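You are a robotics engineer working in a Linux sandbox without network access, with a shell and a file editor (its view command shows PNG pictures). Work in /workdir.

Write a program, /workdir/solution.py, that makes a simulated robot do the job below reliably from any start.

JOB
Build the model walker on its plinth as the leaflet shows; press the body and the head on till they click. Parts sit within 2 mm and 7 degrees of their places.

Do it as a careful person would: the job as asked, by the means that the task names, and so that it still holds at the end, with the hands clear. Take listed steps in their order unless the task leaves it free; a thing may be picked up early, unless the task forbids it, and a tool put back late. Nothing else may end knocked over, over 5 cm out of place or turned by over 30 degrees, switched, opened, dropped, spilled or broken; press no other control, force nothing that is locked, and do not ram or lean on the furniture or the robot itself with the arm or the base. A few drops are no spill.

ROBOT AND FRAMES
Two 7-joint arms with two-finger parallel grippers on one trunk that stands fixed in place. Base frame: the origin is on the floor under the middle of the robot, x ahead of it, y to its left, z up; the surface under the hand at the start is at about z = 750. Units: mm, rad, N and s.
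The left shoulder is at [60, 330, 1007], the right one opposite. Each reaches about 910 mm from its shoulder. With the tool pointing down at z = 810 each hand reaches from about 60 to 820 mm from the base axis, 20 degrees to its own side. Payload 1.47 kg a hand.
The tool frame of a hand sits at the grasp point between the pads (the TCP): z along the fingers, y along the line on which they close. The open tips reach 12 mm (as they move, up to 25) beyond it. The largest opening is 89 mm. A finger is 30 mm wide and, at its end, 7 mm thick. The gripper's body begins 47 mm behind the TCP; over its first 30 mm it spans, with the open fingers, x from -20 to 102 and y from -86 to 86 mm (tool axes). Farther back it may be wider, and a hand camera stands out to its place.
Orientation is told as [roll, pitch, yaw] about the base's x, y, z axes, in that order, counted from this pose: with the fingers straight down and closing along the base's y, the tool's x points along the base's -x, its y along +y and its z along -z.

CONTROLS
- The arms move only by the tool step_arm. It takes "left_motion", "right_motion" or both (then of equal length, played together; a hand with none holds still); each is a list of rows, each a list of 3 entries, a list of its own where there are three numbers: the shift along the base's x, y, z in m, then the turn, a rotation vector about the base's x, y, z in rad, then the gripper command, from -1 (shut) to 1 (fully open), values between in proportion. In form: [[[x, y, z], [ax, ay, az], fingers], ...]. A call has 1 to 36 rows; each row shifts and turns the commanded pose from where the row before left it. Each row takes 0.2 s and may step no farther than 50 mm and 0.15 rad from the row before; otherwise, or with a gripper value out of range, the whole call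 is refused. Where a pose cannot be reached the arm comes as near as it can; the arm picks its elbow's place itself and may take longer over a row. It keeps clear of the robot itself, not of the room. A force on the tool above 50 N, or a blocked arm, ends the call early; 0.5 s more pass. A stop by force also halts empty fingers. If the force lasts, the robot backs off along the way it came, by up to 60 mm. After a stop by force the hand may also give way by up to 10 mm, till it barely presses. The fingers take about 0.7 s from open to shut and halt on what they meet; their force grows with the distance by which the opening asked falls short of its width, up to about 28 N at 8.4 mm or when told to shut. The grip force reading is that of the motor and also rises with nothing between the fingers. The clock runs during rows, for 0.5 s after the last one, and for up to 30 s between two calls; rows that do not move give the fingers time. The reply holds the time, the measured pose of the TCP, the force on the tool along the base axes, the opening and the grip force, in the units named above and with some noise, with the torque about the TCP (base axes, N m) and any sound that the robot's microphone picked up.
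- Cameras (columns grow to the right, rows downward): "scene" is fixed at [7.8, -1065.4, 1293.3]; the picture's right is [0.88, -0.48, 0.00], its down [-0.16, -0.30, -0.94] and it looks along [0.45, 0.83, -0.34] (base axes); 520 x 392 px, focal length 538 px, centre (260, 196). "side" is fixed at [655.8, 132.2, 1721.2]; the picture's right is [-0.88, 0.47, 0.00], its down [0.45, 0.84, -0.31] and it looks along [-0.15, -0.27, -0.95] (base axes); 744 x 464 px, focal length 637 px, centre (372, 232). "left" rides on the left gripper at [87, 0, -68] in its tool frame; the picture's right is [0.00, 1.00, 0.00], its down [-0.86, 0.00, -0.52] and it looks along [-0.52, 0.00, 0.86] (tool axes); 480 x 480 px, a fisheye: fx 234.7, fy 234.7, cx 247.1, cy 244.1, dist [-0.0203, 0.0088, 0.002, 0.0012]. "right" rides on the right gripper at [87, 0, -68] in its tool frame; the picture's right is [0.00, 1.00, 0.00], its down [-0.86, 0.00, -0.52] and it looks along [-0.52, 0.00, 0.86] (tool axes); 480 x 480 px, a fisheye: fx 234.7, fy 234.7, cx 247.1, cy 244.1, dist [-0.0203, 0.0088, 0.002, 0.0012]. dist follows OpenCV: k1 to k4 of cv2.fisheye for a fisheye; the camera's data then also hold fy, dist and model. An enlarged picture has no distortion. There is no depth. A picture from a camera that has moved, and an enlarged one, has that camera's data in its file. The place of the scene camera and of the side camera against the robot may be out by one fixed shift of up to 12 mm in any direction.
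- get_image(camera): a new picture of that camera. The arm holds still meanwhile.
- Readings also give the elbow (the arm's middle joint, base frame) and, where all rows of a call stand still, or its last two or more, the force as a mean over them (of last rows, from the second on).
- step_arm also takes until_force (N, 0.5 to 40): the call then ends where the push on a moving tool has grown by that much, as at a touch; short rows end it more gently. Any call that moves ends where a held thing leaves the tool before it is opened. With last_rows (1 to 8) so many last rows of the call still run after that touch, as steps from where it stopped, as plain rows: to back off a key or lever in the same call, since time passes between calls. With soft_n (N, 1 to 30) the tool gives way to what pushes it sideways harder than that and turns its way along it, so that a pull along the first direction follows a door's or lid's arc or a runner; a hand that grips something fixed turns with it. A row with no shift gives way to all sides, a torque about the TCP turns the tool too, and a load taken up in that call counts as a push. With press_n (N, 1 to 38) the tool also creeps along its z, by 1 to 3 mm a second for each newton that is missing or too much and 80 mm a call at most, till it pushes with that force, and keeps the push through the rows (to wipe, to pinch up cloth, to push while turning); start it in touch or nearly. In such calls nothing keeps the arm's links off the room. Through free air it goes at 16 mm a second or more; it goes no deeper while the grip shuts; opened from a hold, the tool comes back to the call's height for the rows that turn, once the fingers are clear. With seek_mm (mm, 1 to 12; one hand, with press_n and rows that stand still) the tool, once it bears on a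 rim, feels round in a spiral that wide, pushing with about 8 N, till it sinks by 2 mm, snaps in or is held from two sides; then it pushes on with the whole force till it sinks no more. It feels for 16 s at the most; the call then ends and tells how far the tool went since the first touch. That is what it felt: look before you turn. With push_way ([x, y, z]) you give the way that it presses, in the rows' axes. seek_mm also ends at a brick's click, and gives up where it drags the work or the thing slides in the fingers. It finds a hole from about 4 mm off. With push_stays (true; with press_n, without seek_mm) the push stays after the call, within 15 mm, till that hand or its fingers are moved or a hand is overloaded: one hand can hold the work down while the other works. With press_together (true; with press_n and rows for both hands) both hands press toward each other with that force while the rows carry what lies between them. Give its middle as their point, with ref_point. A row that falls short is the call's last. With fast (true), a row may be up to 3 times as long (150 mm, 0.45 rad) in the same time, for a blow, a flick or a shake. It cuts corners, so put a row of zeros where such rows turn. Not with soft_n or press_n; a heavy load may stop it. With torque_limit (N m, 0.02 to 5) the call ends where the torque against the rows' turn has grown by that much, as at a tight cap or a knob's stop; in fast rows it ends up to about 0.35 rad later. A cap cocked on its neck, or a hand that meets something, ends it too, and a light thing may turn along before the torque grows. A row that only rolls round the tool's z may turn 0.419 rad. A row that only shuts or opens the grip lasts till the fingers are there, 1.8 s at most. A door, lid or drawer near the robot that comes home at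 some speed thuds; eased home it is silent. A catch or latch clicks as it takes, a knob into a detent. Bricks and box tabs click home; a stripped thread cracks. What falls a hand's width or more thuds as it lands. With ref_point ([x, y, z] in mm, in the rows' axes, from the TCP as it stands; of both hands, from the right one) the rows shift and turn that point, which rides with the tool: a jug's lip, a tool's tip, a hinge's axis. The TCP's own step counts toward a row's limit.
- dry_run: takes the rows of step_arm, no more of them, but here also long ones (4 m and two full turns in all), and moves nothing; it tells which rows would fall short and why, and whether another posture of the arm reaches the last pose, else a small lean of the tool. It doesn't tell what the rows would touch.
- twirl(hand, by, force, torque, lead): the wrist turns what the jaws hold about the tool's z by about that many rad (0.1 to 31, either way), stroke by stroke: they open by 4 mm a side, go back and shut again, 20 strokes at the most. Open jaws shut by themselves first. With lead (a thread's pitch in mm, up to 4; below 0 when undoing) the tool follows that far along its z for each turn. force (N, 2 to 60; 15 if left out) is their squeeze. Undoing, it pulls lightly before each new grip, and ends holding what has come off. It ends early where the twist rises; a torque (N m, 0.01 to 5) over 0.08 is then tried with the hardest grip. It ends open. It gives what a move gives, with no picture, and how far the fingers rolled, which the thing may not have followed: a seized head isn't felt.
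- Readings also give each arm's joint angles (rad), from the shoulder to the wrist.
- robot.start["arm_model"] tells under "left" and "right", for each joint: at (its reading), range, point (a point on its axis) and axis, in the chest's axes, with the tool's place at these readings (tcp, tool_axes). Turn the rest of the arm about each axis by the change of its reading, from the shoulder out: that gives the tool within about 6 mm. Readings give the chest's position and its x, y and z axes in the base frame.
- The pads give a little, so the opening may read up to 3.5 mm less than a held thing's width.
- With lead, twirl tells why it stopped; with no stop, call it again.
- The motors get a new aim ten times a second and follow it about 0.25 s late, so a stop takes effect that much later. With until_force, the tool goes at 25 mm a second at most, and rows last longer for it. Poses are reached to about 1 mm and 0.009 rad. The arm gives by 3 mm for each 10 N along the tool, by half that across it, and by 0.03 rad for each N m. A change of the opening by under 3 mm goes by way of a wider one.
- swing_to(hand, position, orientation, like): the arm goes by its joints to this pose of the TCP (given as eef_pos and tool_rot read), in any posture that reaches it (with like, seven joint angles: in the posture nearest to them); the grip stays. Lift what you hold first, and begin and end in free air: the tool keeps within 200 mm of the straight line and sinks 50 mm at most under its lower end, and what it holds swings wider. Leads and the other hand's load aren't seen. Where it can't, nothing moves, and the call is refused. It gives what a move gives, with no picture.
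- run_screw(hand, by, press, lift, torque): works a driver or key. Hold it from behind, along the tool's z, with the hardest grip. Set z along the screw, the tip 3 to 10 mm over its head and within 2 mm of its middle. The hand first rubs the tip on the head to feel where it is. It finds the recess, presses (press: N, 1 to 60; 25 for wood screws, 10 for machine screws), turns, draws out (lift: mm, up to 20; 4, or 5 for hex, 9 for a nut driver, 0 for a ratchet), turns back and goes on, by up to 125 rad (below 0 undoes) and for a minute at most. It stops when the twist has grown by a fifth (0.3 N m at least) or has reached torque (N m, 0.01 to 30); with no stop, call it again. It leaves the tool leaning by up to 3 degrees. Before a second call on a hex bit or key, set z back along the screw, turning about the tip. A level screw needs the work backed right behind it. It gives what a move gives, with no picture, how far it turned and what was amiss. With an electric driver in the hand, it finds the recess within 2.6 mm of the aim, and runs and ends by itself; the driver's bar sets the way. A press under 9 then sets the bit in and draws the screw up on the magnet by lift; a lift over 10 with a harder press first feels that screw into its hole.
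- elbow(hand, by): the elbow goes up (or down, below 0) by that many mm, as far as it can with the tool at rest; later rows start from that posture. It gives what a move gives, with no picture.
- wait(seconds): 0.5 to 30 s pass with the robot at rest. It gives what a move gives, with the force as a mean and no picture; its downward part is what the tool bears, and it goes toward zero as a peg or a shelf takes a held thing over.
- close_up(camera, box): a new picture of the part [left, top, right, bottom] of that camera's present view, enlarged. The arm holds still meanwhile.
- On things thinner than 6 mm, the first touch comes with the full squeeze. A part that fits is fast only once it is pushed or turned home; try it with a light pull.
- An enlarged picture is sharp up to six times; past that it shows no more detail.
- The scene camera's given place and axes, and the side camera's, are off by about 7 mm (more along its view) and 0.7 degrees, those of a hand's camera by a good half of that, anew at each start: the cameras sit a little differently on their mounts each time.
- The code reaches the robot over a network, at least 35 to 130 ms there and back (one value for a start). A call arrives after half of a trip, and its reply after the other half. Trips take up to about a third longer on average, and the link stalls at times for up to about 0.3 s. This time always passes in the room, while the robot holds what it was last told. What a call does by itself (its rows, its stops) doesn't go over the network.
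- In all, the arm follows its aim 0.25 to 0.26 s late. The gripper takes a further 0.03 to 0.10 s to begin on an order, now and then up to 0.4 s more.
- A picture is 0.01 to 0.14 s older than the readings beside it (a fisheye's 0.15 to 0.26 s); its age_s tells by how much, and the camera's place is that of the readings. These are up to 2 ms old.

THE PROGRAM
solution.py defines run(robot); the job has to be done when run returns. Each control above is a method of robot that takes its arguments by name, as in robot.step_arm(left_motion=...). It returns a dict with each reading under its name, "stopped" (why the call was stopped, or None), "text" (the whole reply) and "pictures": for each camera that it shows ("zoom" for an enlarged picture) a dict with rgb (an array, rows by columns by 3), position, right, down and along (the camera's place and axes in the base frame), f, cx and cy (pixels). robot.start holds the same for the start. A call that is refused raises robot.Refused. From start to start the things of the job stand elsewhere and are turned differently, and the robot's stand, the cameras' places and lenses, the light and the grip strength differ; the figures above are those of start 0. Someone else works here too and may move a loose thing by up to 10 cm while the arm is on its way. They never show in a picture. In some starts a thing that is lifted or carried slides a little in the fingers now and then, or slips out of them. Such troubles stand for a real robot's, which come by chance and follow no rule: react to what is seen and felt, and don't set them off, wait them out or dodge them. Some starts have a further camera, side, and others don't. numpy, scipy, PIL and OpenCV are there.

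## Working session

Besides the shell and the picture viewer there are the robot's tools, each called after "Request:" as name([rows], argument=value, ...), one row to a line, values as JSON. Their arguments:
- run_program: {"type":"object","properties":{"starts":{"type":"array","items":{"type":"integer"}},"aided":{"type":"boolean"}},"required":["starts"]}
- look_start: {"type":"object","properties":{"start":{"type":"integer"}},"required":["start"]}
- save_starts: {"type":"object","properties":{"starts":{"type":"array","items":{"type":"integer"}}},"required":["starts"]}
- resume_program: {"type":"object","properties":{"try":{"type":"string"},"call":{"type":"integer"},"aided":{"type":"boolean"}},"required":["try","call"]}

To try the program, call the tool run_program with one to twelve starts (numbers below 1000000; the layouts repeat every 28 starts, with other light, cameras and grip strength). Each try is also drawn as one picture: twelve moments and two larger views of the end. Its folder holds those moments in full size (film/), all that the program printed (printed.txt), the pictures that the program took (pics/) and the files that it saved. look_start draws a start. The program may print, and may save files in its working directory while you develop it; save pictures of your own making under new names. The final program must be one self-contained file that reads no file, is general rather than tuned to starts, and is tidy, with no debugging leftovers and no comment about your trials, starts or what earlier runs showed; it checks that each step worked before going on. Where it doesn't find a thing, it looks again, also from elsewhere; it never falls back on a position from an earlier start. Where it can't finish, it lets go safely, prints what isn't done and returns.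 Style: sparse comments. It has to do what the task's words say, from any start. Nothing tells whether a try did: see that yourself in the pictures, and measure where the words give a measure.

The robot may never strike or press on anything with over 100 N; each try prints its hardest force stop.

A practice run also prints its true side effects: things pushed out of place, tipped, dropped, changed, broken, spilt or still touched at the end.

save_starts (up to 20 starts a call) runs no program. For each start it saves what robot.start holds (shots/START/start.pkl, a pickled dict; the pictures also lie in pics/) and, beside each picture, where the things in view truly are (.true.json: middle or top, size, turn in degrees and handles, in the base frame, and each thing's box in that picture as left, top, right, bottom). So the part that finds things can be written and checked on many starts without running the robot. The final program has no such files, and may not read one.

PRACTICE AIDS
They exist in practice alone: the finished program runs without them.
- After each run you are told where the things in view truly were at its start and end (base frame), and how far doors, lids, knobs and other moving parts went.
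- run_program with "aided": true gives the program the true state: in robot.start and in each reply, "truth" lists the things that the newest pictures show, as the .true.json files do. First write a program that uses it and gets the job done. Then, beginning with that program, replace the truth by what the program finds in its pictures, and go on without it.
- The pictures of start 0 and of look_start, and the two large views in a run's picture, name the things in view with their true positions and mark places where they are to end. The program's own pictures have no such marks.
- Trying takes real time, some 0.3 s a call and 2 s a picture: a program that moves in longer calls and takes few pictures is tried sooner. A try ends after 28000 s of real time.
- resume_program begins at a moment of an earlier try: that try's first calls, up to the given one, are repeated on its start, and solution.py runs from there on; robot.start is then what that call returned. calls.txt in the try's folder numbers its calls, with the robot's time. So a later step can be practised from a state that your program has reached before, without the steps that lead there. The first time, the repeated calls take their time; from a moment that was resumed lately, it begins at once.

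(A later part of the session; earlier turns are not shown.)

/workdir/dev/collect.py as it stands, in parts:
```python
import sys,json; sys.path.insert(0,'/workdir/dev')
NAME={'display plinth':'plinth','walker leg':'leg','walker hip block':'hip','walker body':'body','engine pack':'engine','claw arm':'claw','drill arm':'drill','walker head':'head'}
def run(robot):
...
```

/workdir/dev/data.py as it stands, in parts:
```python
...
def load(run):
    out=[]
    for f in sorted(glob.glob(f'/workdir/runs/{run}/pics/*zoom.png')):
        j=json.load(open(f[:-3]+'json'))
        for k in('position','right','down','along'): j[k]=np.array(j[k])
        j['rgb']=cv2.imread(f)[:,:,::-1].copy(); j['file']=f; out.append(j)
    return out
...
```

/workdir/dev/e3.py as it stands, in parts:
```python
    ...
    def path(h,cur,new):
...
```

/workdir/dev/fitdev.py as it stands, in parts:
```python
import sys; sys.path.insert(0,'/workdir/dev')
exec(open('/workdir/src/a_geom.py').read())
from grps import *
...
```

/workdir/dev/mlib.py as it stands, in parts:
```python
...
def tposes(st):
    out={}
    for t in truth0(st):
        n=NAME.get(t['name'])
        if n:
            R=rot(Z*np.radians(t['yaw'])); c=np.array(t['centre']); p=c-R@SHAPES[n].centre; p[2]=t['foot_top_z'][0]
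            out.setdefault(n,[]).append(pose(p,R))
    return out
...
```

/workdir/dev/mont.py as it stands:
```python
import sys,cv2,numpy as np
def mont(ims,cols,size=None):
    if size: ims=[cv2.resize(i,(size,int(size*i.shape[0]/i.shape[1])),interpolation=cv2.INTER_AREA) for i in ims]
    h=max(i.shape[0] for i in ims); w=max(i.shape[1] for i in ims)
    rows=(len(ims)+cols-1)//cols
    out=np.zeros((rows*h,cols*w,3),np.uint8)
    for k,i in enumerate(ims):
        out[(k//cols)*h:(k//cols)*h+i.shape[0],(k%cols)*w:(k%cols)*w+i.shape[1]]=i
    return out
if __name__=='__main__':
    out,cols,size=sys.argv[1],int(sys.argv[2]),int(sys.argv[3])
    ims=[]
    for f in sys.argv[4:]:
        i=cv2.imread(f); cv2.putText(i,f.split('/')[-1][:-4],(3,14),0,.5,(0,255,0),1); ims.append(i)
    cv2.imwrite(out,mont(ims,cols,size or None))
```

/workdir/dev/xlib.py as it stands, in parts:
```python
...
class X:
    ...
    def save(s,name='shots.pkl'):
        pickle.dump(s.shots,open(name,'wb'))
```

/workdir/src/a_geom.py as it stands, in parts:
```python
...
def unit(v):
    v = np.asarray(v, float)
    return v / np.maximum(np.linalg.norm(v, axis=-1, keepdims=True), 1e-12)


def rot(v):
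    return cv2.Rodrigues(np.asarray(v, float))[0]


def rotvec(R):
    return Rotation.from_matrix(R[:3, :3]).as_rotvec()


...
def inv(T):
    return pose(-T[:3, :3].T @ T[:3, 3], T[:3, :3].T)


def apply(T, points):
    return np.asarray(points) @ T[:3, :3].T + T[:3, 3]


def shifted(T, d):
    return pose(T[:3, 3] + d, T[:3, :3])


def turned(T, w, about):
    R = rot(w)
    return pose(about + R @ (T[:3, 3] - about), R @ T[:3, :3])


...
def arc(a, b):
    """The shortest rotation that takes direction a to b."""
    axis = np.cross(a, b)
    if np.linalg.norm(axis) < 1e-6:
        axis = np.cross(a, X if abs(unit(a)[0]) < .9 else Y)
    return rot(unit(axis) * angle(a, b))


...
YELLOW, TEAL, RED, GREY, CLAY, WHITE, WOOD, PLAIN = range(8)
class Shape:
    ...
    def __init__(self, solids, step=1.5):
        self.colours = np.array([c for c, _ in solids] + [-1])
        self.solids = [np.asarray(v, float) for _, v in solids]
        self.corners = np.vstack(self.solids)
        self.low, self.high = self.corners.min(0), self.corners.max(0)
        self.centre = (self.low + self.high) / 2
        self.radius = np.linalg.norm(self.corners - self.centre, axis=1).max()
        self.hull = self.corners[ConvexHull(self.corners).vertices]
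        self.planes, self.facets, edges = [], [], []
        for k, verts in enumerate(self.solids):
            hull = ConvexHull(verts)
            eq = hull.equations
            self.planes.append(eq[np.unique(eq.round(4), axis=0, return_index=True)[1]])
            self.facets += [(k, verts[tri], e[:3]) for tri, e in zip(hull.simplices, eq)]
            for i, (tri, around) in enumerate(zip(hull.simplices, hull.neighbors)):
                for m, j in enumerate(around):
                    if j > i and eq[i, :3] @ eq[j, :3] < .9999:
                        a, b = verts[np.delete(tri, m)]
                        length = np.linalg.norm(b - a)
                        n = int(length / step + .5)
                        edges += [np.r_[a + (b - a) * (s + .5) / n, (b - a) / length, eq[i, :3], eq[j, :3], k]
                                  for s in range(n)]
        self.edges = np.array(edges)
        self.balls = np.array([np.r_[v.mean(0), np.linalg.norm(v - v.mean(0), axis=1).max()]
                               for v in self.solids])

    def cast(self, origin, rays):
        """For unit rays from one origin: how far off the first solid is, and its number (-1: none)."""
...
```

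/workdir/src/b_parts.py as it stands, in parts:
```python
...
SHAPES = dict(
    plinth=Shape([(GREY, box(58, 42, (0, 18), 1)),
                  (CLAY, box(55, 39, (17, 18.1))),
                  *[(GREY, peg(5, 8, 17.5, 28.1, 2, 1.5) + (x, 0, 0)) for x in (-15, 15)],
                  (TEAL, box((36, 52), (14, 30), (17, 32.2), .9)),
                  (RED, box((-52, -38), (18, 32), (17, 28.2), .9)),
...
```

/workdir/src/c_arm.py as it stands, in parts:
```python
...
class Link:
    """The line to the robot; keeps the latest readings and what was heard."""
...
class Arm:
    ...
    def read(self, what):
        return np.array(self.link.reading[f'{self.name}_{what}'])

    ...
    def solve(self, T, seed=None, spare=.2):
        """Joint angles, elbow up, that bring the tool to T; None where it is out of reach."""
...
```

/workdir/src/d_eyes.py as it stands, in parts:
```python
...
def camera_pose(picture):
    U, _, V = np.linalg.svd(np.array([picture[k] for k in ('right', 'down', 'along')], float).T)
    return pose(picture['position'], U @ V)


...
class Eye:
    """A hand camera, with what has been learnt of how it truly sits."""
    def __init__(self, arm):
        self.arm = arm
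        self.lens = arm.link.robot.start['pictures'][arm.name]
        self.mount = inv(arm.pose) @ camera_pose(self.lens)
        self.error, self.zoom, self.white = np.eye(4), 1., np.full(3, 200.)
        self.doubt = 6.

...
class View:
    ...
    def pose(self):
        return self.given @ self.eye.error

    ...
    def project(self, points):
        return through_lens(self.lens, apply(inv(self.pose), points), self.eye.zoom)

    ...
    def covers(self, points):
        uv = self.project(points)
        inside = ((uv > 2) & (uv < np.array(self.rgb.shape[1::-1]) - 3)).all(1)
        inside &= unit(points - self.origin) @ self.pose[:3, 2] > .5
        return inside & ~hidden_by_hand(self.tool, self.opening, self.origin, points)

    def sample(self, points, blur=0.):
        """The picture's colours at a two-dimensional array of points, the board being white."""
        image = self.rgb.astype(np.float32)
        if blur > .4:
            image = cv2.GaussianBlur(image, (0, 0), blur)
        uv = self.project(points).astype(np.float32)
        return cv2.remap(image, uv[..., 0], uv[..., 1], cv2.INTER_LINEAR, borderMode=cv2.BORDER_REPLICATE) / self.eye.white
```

```bash
cd /workdir; python3 - <<'EOF'
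s=open('src/d_eyes.py').read()
i=s.index('    def sample(self, points, blur=0.):')
s=s[:i]+'''    def colours(self, uv):
        """The picture's colours at a two-dimensional array of pixels, freed of the camera's cast."""
        uv = uv.astype(np.float32)
        return cv2.remap(self.rgb, uv[..., 0], uv[..., 1], cv2.INTER_LINEAR, borderMode=cv2.BORDER_REPLICATE) * self.eye.balance
'''
s=s.replace("self.error, self.zoom, self.white = np.eye(4), 1., np.full(3, 200.)","self.error, self.zoom, self.balance = np.eye(4), 1., np.ones(3, np.float32)")
open('src/d_eyes.py','w').write(s)
s=open('src/a_geom.py').read()
s=s.replace("""        self.edges = np.array(edges)
""","""        self.edges = np.array(edges)
        limit = np.array([.87 if len(v) <= 20 else .62 for v in self.solids])[self.edges[:, 12].astype(int)]
        self.sharp = (self.edges[:, 6:9] * self.edges[:, 9:12]).sum(1) < limit
""")
open('src/a_geom.py','w').write(s)
EOF
cat > src/f_fit.py <<'EOF'


# ---------------------------------------------------------------- fitting shapes to pictures

def nudged(T, step, centre):
    return shifted(turned(T, step[3:6], centre), step[:3])


def offset(A, B, shape):
    """The shift and turn about the shape's middle that take pose A to pose B."""
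    return np.r_[apply(B, shape.centre) - apply(A, shape.centre), rotvec(B[:3, :3] @ A[:3, :3].T)]


def unhidden(view, points, others):
    seen = view.covers(points)
    far = np.linalg.norm(points - view.origin, axis=1)
    for shape, T in others:
        local = apply(inv(T), view.origin)
        seen &= shape.cast(local, unit(apply(inv(T), points) - local))[0] > far - 1
    return seen


def outline(shape, T, view, others=()):
    """Edge points that a view should show: place, outward normal, direction, colours inside and outside."""
    origin, edges = apply(inv(T), view.origin), shape.edges
    rays = unit(edges[:, :3] - origin)
    a, b = (rays * edges[:, 6:9]).sum(1), (rays * edges[:, 9:12]).sum(1)
    keep = (a * b < 0) | ((a < -.15) & (b < -.15) & shape.sharp)
    keep &= np.abs((rays * edges[:, 3:6]).sum(1)) < .97
    edges, rays, rim = edges[keep], rays[keep], (a * b < 0)[keep]
    points, solid = edges[:, :3], edges[:, 12].astype(int)
    far = np.linalg.norm(points - origin, axis=1)
    out = unit(np.cross(rays, edges[:, 3:6]))
    out *= np.sign((out * (edges[:, 6:9] + edges[:, 9:12])).sum(1) + 1e-9)[:, None]
    depth, hit = (v.reshape(2, -1) for v in
                  shape.cast(origin, unit(np.vstack([points - .25 * out, points + .25 * out]) - origin)))
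    inner, outer = shape.colours[hit]
    step = (depth[1] > far - .5) & ((outer != inner) | (depth[1] > far + 2.5))
    keep = (hit[0] == solid) & np.where(rim, step, (hit[1] == solid) & (np.abs(depth[0] - far) < 2))
    keep[keep] = unhidden(view, apply(T, points[keep]), others)
    R = T[:3, :3].T
    return apply(T, points[keep]), out[keep] @ R, edges[keep, 3:6] @ R, inner[keep], outer[keep]


def find_edges(view, edges, reach):
    """How far outward of each expected point the picture has its edge, and how clear that is."""
    points, out, along, inner, outer = edges
    grain = view.grain(points.mean(0))
    step = max(grain, reach / 16)
    n = max(2, round(reach / step))
    s = np.arange(-n - 3, n + 4) * step
    uv = view.project(points)
    across, sideways = view.project(points + out) - uv, unit(view.project(points + along) - uv)
    line = uv[:, None] + s[:, None] * across[:, None]
    profile = sum(view.colours(line + k * sideways[:, None]) for k in (-1.5, 0, 1.5)) / 3
    slope = np.linalg.norm(profile[:, 3:-1] - profile[:, 1:-3], axis=2)
    clear = np.tanh(slope / (profile[:, 2:-2].mean(2) + 40) / .22)[:, 1:-1]
    own = np.take_along_axis(colour_odds(profile), inner[:, None, None], 2)[..., 0]
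    before, beyond = np.maximum(own[:, :-6], own[:, 1:-5]), np.minimum(own[:, 6:], own[:, 5:-1])
    fits = np.where((inner == PLAIN)[:, None], .5, (.2 + .8 * before) * (1 - .6 * beyond * (inner != outer)[:, None]))
    peak = (slope[:, 1:-1] >= slope[:, 2:]) & (slope[:, 1:-1] > slope[:, :-2])
    merit = peak * clear * fits
    rows, best = np.arange(len(uv)), (merit * np.exp(-1.4 * (s[3:-3] / (n * step)) ** 2)).argmax(1)
    low, top, high = (slope[rows, best + k] for k in range(3))
    fine = np.clip(.5 * (low - high) / np.minimum(low - 2 * top + high, -1e-6), -.5, .5)
    return s[best + 3] + fine * step, merit[rows, best] * clear[rows, best], grain


def edge_terms(shape, T, view, reach, others=()):
    """Normal equations for a shift and turn of the shape and for the camera's zoom, from one view."""
    edges = outline(shape, T, view, others)
    points, out = edges[:2]
    if len(points) < 8:
        return np.zeros((7, 7)), np.zeros(7)
    miss, weight, grain = find_edges(view, edges, reach)
    axis, to = view.pose[:3, 2], points - view.origin
    J = np.c_[out, np.cross(points - apply(T, shape.centre), out), -(to @ axis) * (out @ axis)]
    weight = weight / (1 + (miss / max(reach / 4, .6 * grain, .12)) ** 2) / (.15 ** 2 + (.7 * grain) ** 2 + (reach / 8) ** 2)
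    return J.T @ (J * weight[:, None]), J.T @ (weight * miss)


def slackness(view):
    return np.diag(np.repeat([view.eye.doubt, view.eye.doubt / 300], 3) ** 2)


def fit(shape, T, views, reaches=(3, 3, 2, 1.2, .7, .5), others=(), prior=None):
    """Moves a shape onto its edges in the views, each of which may be a little out.

    prior(T) gives further normal equations. Returns the pose and the pose as each view has it."""
    slack = np.zeros((len(views), 6))
    for reach in reaches:
        centre = apply(T, shape.centre)
        H, g = prior(T) if prior else (0, 0)
        H, g, terms = H + np.diag(np.repeat([.02, .02 * 20 ** 2], 3)), g + np.zeros(6), []
        for view, own in zip(views, slack):
            Hv, gv = edge_terms(shape, nudged(T, own, centre), view, reach, others)
            Hv, gv, S = Hv[:6, :6], gv[:6] + Hv[:6, :6] @ own, slackness(view)
            soft = np.linalg.inv(np.eye(6) + Hv @ S)
            H, g = H + soft @ Hv, g + soft @ gv
            terms.append((S @ soft, Hv, gv))
        step = np.linalg.solve(H, g)
        slack = np.array([give @ (gv - Hv @ step) for give, Hv, gv in terms])
        T = nudged(T, step, centre)
    return T, [nudged(T, own, apply(T, shape.centre)) for own in slack]
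EOF
cat > dev/ds.py <<'EOF'
import sys,json,glob,pickle,time,os
sys.path.insert(0,'/workdir/dev')
os.environ.setdefault('OMP_NUM_THREADS','1'); os.environ.setdefault('OPENBLAS_NUM_THREADS','1')
for _f in sorted(glob.glob('/workdir/src/*.py')): exec(compile(open(_f).read(),_f,'exec'))
from mont import mont
NAME={'display plinth':'plinth','walker leg':'leg','walker hip block':'hip','walker body':'body','engine pack':'engine','claw arm':'claw','drill arm':'drill','walker head':'head'}
RUNS=sorted(glob.glob('/workdir/runs/01[45]_*'))
def readpic(f):
    j=json.load(open(f[:-3]+'json'))
    for k in('position','right','down','along','dist'):
        if k in j: j[k]=np.array(j[k])
    j['rgb']=cv2.imread(f)[:,:,::-1].copy(); return j
class Run:
    def __init__(s,d):
        s.d=d; s.start=int(d.split('start')[1]); J=json.load(open(d+'/meta.json')); s.meta=J['meta']
        s.truth=[]
        for t in J['truth']:
            if not any(u['name']==t['name'] and np.linalg.norm(np.subtract(u['centre'],t['centre']))<6 for u in s.truth): s.truth.append(t)
        s.parts=[t for t in s.truth if t['name'] in NAME]
        class R: start=pickle.load(open(f'/workdir/shots/{s.start%28}/start.pkl','rb')); Refused=ValueError
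        s.link=Link(R); s.arms={h:Arm(s.link,h) for h in('left','right')}; s.eyes={h:Eye(a) for h,a in s.arms.items()}
        F=[f for f in sorted(glob.glob(d+'/pics/*.png')) if '/000_' not in f]; s.views=[]
        for m,f in zip(s.meta,F):
            v=View(s.eyes[m['hand']],readpic(f),np.array(m['tool']),m['opening']); v.tag=m['tag']; v.point=np.array(m['point']); v.hand=m['hand']; v.file=f; s.views.append(v)
    def of(s,t,tags=('part','near','calib')): return [v for v in s.views if v.tag in tags and np.linalg.norm(v.point-t['centre'])<6]
def tpose(t):
    sh=SHAPES[NAME[t['name']]]; R=rot(Z*np.radians(t['yaw'])); p=np.array(t['centre'])-R@sh.centre; p[2]=t['foot_top_z'][0]; return pose(p,R)
def overlay(view,shape,T,size=200,others=(),text='',margin=1.15):
    c=apply(T,shape.centre); uv=view.project(c[None])[0]; r=shape.radius/view.grain(c)*margin; k=size/2/r
    im=cv2.warpAffine(view.rgb[:,:,::-1],np.array([[-k,0,size/2+k*uv[0]],[0,-k,size/2+k*uv[1]]]),(size,size),flags=cv2.INTER_LINEAR)
    im=(255*(im/255.)**.8).astype(np.uint8)
    e=outline(shape,T,view,others)
    if len(e[0]):
        for p in (uv-view.project(e[0]))*k+size/2: im[int(np.clip(round(p[1]),0,size-1)),int(np.clip(round(p[0]),0,size-1))]=(0,255,0)
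    cv2.putText(im,text,(2,12),0,.4,(255,0,255),1); return im
EOF
cat > dev/boot.py <<'EOF'
exec(open('/workdir/dev/ds.py').read())
def colour_odds(p): return np.full(p.shape[:-1]+(8,),.5)
def coarse(shape,T,v,R=16):
    P,out,al,_,_=outline(shape,T,v)
    if len(P)<30: return None
    g=v.grain(P.mean(0)); im=cv2.GaussianBlur(v.rgb.astype(np.float32),(0,0),max(1,.5/g)); L=im.mean(2,keepdims=True)+40
    gx,gy=cv2.Sobel(im,-1,1,0)/L,cv2.Sobel(im,-1,0,1)/L
    uv=v.project(P); n=unit(v.project(P+al)-uv)[:,::-1]*(1,-1); A=arc(Z,P.mean(0)-v.origin).T[:2]
    D=np.array(list(itertools.product(np.arange(-R,R+.1,.7),repeat=2)))@A
    du=v.project(P.mean(0)+D)-v.project(P.mean(0)[None]); q=(uv[None]+du[:,None]).astype(np.float32)
    a,b=(cv2.remap(G,q[...,0],q[...,1],cv2.INTER_LINEAR) for G in(gx,gy))
    sc=(np.tanh(np.linalg.norm(a*n[:,:1]+b*n[:,1:],axis=2)/.6)-np.tanh(np.linalg.norm(a*n[:,1:]-b*n[:,:1],axis=2)/.6)).mean(1)
    return shifted(T,D[sc.argmax()])
OUT=[]; ims=[]
for d in RUNS:
    r=Run(d); t0=time.time(); bal={}
    for v in r.views[:2]:
        G=np.stack(np.meshgrid(np.arange(330,760,8.),np.arange(-480,480,8.),[750.]),-1)[:,:,0]
        c=v.colours(v.project(G)).reshape(-1,3)[v.covers(G.reshape(-1,3))]; k=c[:,2]/(c[:,0]+1); w=c[np.abs(k-np.percentile(k,35))<.06]
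        bal[v.hand]=np.median(w,0); wh=np.median(c[k>np.percentile(k,88)],0); print(r.start,v.hand,bal[v.hand],wh,(bal[v.hand]/wh).round(2))
    for t in r.parts:
        if t['tilt']>1: continue
        k=NAME[t['name']]; sh=SHAPES[k]
        for v in r.of(t):
            T=coarse(sh,tpose(t),v)
            if T is None: continue
            v.eye.doubt=.01; T0=T
            pr=lambda T:(lambda W:(W,W@offset(T,T0,sh)))(np.diag([.1,.1,.1,3000,3000,3000]))
            T,_=fit(sh,T,[v],(2,1.5,1,.7),prior=pr)
            e=outline(sh,T,v); m,w,g=find_edges(v,e,1.); q=(w*(abs(m)<max(g,.2))).mean()
            OUT.append((d,r.views.index(v),k,T,q,bal[v.hand]))
            if len(OUT)%9==0: ims.append(overlay(v,sh,T,160,text='%.2f'%q))
pickle.dump(OUT,open('/workdir/dev/boot.pkl','wb')); cv2.imwrite('/tmp/m.png',mont(ims[:48],8))
EOF
time python3 dev/boot.py
```

```text
28 left [207. 171. 117.] [235. 230. 220.] [0.88 0.74 0.53]
28 right [248. 206. 145.] [254. 254. 255.] [0.98 0.81 0.57]
32 left [213.  181.5 133. ] [245. 243. 238.] [0.87 0.75 0.56]
32 right [239. 212. 160.] [255. 255. 255.] [0.94 0.83 0.63]
39 left [204. 168. 119.] [255. 249. 234.] [0.8  0.67 0.51]
39 right [224. 188. 145.] [254. 254. 255.] [0.88 0.74 0.57]
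33 left [228. 192. 142.] [255. 255. 255.] [0.89 0.75 0.56]
33 right [232. 208. 154.] [255. 255. 255.] [0.91 0.82 0.6 ]
34 left [172. 143. 103.] [209. 202. 188.] [0.82 0.71 0.55]
34 right [202. 175. 131.] [246. 244. 233.] [0.82 0.72 0.56]
35 left [209. 172. 118.] [251. 241. 217.] [0.83 0.71 0.54]
35 right [186. 159. 114.] [227. 224. 208.] [0.82 0.71 0.55]
36 left [189. 156. 110.] [255. 243. 224.] [0.74 0.64 0.49]
36 right [198. 169. 128.] [255. 250. 241.] [0.78 0.68 0.53]
37 left [187. 164. 125.] [244. 243. 239.] [0.77 0.67 0.52]
37 right [227. 201. 156.] [255. 255. 255.] [0.89 0.79 0.61]
38 left [225. 193. 138.] [242. 238. 235.] [0.93 0.81 0.59]
38 right [216. 189. 135.] [238. 239. 232.] [0.91 0.79 0.58]
40 left [201. 162. 113.] [255. 249. 231.] [0.79 0.65 0.49]
40 right [192. 163. 120.] [231. 229. 216.] [0.83 0.71 0.56]
41 left [229. 190. 138.] [254. 254. 255.] [0.9  0.75 0.54]
41 right [203. 170. 129.] [234. 233. 224.] [0.87 0.73 0.58]
42 left [188. 155. 107.] [242. 230. 207.] [0.78 0.67 0.52]
42 right [184. 156. 114.] [224. 219. 200.] [0.82 0.71 0.57]
43 left [210. 183. 132.] [254. 255. 253.] [0.83 0.72 0.52]
43 right [218. 188. 142.] [250. 252. 244.] [0.87 0.75 0.58]
44 left [229. 192. 139.] [254. 254. 255.] [0.9  0.76 0.55]
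44 right [243. 199. 146.] [255. 255. 250.] [0.95 0.78 0.58]
45 left [216. 175. 117.] [255. 255. 231.] [0.85 0.69 0.51]
45 right [209. 173. 121.] [250. 246. 230.] [0.84 0.7  0.53]
real	0m50.099s
user	0m48.845s
sys	0m4.310s
```

View /tmp/m.png

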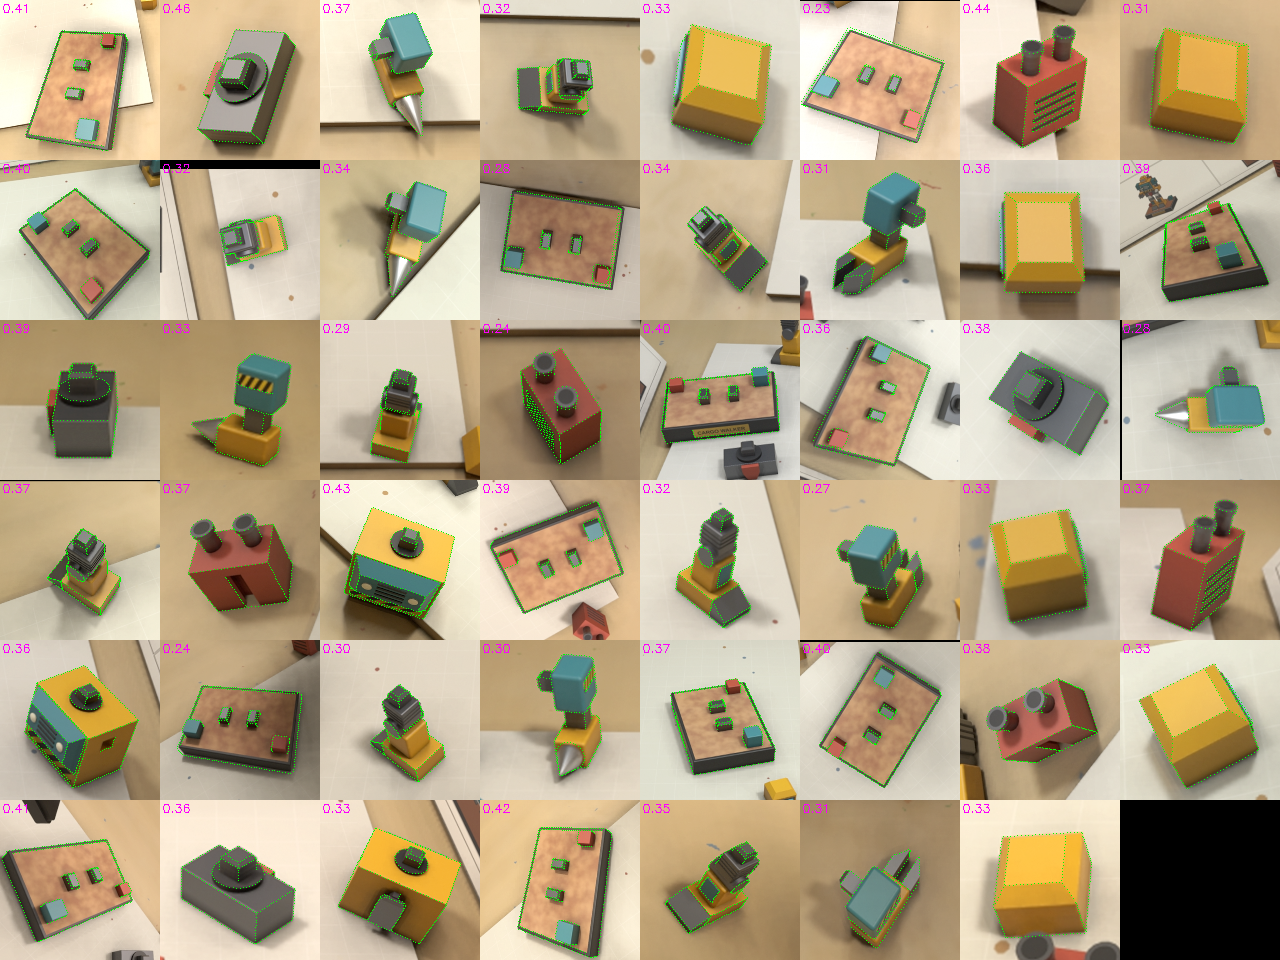

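```bash
cd /workdir; cat > dev/lab.py <<'EOF'
exec(open('/workdir/dev/ds.py').read())
OUT=pickle.load(open('/workdir/dev/boot.pkl','rb')); rng=np.random.default_rng(0); D=[]; r=None
for n,(d,i,k,T,q,bal) in enumerate(OUT):
    if q<.22: continue
    if r is None or r.d!=d: r=Run(d)
    v=r.views[i]; sh=SHAPES[k]; c=apply(T,sh.centre); A=arc(Z,c-v.origin).T[:2]; N=90
    g=np.linspace(-1,1,N)*(sh.radius+22); G=c+np.stack(np.meshgrid(g,g),-1)@A; P=G.reshape(-1,3); o=apply(inv(T),v.origin)
    hit=sh.cast(o,unit(apply(inv(T),P)-o))[1]; lab=sh.colours[hit].copy()
    if k=='drill': lab[hit==len(sh.solids)-1]=PLAIN
    rays=unit(P-v.origin); err=c-v.point
    B=[t for t in r.truth if 'board' in t['name']]; bg=lab<0; F=v.origin+rays*((757-v.origin[2])/rays[:,2])[:,None]
    if B:
        b=np.abs(apply(inv(pose(B[0]['centre'],rot(Z*np.radians(B[0]['yaw'])))),F))[:,:2]-(240,130)
        lab[bg&(b.max(1)<-18)]=WHITE; lab[bg&(b.max(1)>18)&(F[:,0]<B[0]['centre'][0]+110)&(F[:,0]>300)&(F[:,1]>-480)]=WOOD
    for t in r.parts:
        if np.linalg.norm(v.point-t['centre'])>6:
            to=t['centre']-v.origin; lab[np.linalg.norm(np.cross(rays,to),axis=1)<SHAPES[NAME[t['name']]].radius+12]=-1
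    lab[~v.covers(P)]=-1; L=(lab.reshape(N,N)+1).astype(np.uint8); ok=(cv2.erode(L,np.ones((3,3)))==cv2.dilate(L,np.ones((3,3)))).ravel()
    col=v.colours(v.project(G)).reshape(-1,3)
    full=v.rgb[::8,::8].reshape(-1,3).astype(float)*np.array([205,172,124])/bal
    kk=full[:,2]/(full[:,0]+1); gr=full[:,1]/(full[:,0]+1); m=(kk>.5)&(kk<1.1)&(gr>.78)&(gr<1.1)
    level=np.percentile((full[:,1]/np.interp(kk,[.65,.9],[172,235]))[m],60) if m.sum()>100 else 1
    for c_ in range(7):
        j=np.flatnonzero(ok&(lab==c_)); j=rng.choice(j,min(len(j),60 if c_<5 else 100),replace=False)
        D.append(np.c_[col[j],np.tile(bal,(len(j),1)),np.full(len(j),level),np.full(len(j),c_),np.full(len(j),n)])
D=np.vstack(D); np.save('/workdir/dev/pix.npy',D); print(np.bincount(D[:,7].astype(int)),np.percentile(D[:,6],[1,10,50,90,99]))
C=D[:,:3]*np.array([205,172,124])/D[:,3:6]; pal=np.array([(0,200,255),(200,200,0),(0,0,255),(90,90,90),(255,0,255),(255,255,255),(0,160,0)])
ims=[]
for lev in(np.ones(len(D)),D[:,6]):
  F=np.log(C/lev[:,None]+10); a=F[:,0]-F[:,1]; b=F[:,1]-F[:,2]; l=F.mean(1)
  for x,xr,y,yr in((a,(-.9,1.2),b,(-.5,1.7)),(b,(-.5,1.7),l,(2.6,6)),(a,(-.9,1.2),l,(2.6,6))):
    im=np.zeros((420,420,3),np.uint8); o=rng.permutation(len(D))
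    im[np.clip(419-(y[o]-yr[0])/(yr[1]-yr[0])*420,0,419).astype(int),np.clip((x[o]-xr[0])/(xr[1]-xr[0])*420,0,419).astype(int)]=pal[D[o,7].astype(int)]; ims.append(im)
cv2.imwrite('/tmp/m.png',mont(ims,3))
EOF
time python3 dev/lab.py
```

```text
[12992 10462  5513 20033  6360 35835 25970] [0.62913209 0.75879497 0.90601115 1.02239827 1.10239033]
real	0m8.924s
user	0m8.721s
sys	0m0.176s
```

View /tmp/m.png

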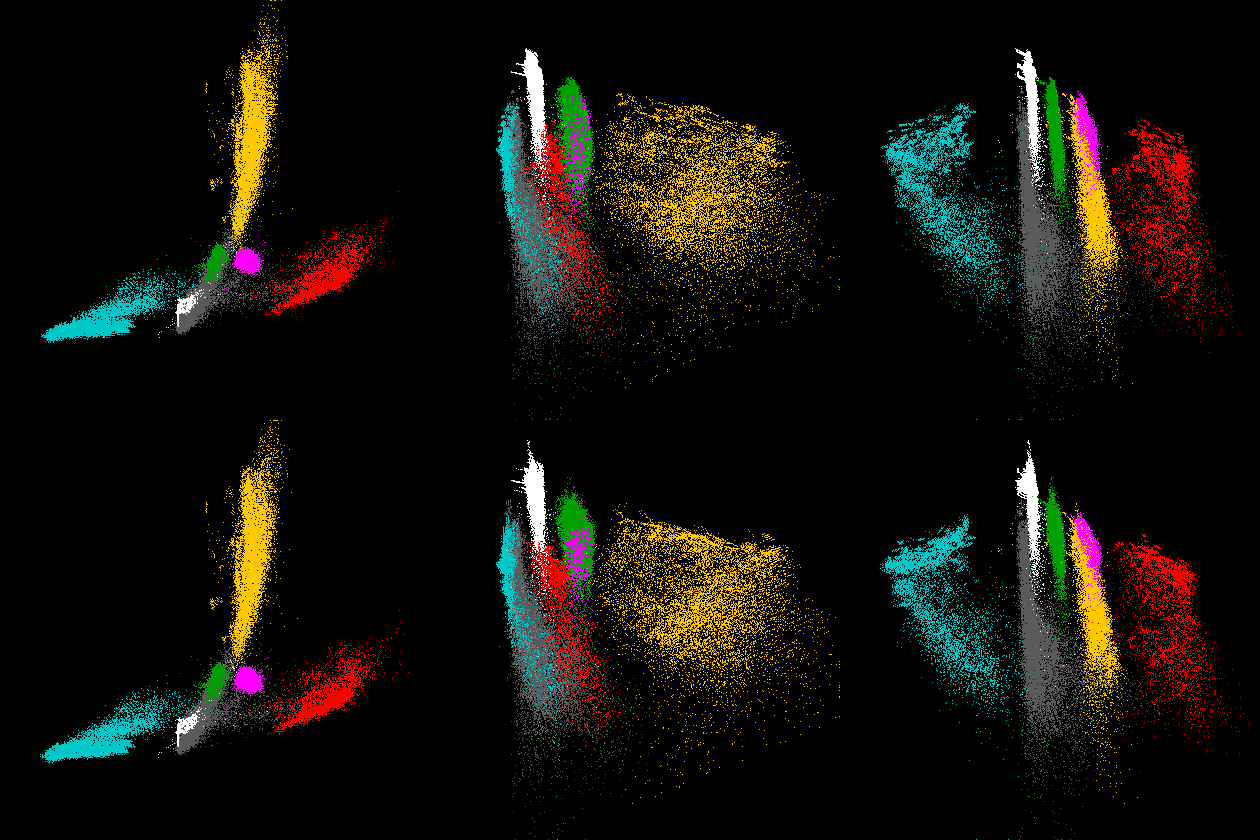

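```bash
cd /workdir; cat > dev/pal.py <<'EOF'
import numpy as np
D=np.load('/workdir/dev/pix.npy'); rng=np.random.default_rng(0); y=D[:,7].astype(int)
C0=D[:,:3]*np.array([205,172,124])/D[:,3:6]
def feat(C):
    F=np.log(C+10); return np.c_[F[:,0]-F[:,1],F[:,1]-F[:,2],F.mean(1)]
F=feat(C0*np.exp(rng.normal(0,.1,(len(D),1))+rng.normal(0,.012,(len(D),3))))
N='YELLOW TEAL RED GREY CLAY WHITE WOOD'.split(); rows=[]
for c,k in enumerate((3,2,2,3,1,2,2)):
    x=F[y==c]; x=x[rng.choice(len(x),5000)]; o=x[np.argsort(x[:,2] if c else x[:,1])]; mu=np.array([p.mean(0) for p in np.array_split(o,k)]); sd=np.tile(x.std(0),(k,1)); nu=6
    for it in range(60):
        d2=(((x[:,None]-mu)/sd)**2).sum(2); p=(1+d2/nu)**(-(nu+3)/2)/sd.prod(1); r=p/p.sum(1,keepdims=True); w=r*(nu+3)/(nu+d2)
        mu=(w.T@x)/w.sum(0)[:,None]; sd=np.sqrt(np.einsum('nk,nkd->kd',w,(x[:,None]-mu)**2)/r.sum(0)[:,None])
    for m,s in zip(mu,sd): rows.append((c,m.round(2),np.maximum(s*1.1,.02).round(2))); print('    (%s, %s, %s),'%(N[c],tuple(map(float,rows[-1][1])),tuple(map(float,rows[-1][2]))))
F=feat(C0); P=np.zeros((len(F),7))
for c,m,s in rows: P[:,c]+=(1+(((F-m)/s)**2).sum(1)/6)**-4.5/s.prod()
P/=P.sum(1,keepdims=True)
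print(np.array([P[y==c].mean(0) for c in range(7)]).round(2))
EOF
python3 dev/pal.py
```

```text
    (YELLOW, (0.31, 0.95, 4.82), (0.03, 0.26, 0.18)),
    (YELLOW, (0.36, 0.85, 4.32), (0.02, 0.16, 0.23)),
    (YELLOW, (0.4, 1.1, 4.23), (0.03, 0.18, 0.27)),
    (TEAL, (-0.3, 0.08, 4.09), (0.12, 0.06, 0.23)),
    (TEAL, (-0.48, -0.03, 4.72), (0.12, 0.03, 0.21)),
    (RED, (0.76, 0.3, 4.06), (0.1, 0.07, 0.28)),
    (RED, (0.71, 0.19, 4.64), (0.09, 0.05, 0.21)),
    (GREY, (0.18, 0.22, 3.86), (0.09, 0.09, 0.28)),
    (GREY, (0.07, 0.1, 4.02), (0.03, 0.04, 0.28)),
    (GREY, (0.03, 0.02, 4.5), (0.02, 0.03, 0.33)),
    (CLAY, (0.33, 0.33, 4.9), (0.03, 0.03, 0.18)),
    (WHITE, (0.06, 0.11, 5.22), (0.02, 0.02, 0.17)),
    (WHITE, (0.04, 0.09, 5.41), (0.02, 0.03, 0.11)),
    (WOOD, (0.18, 0.34, 4.9), (0.02, 0.03, 0.19)),
    (WOOD, (0.16, 0.3, 5.12), (0.02, 0.03, 0.14)),
[[0.99 0.   0.   0.   0.   0.   0.  ]
 [0.   0.98 0.   0.02 0.   0.   0.  ]
 [0.   0.   0.99 0.01 0.   0.   0.  ]
 [0.01 0.01 0.01 0.97 0.   0.   0.  ]
 [0.02 0.   0.   0.01 0.97 0.   0.  ]
 [0.   0.   0.   0.02 0.   0.98 0.  ]
 [0.   0.   0.   0.01 0.   0.   0.99]]
```

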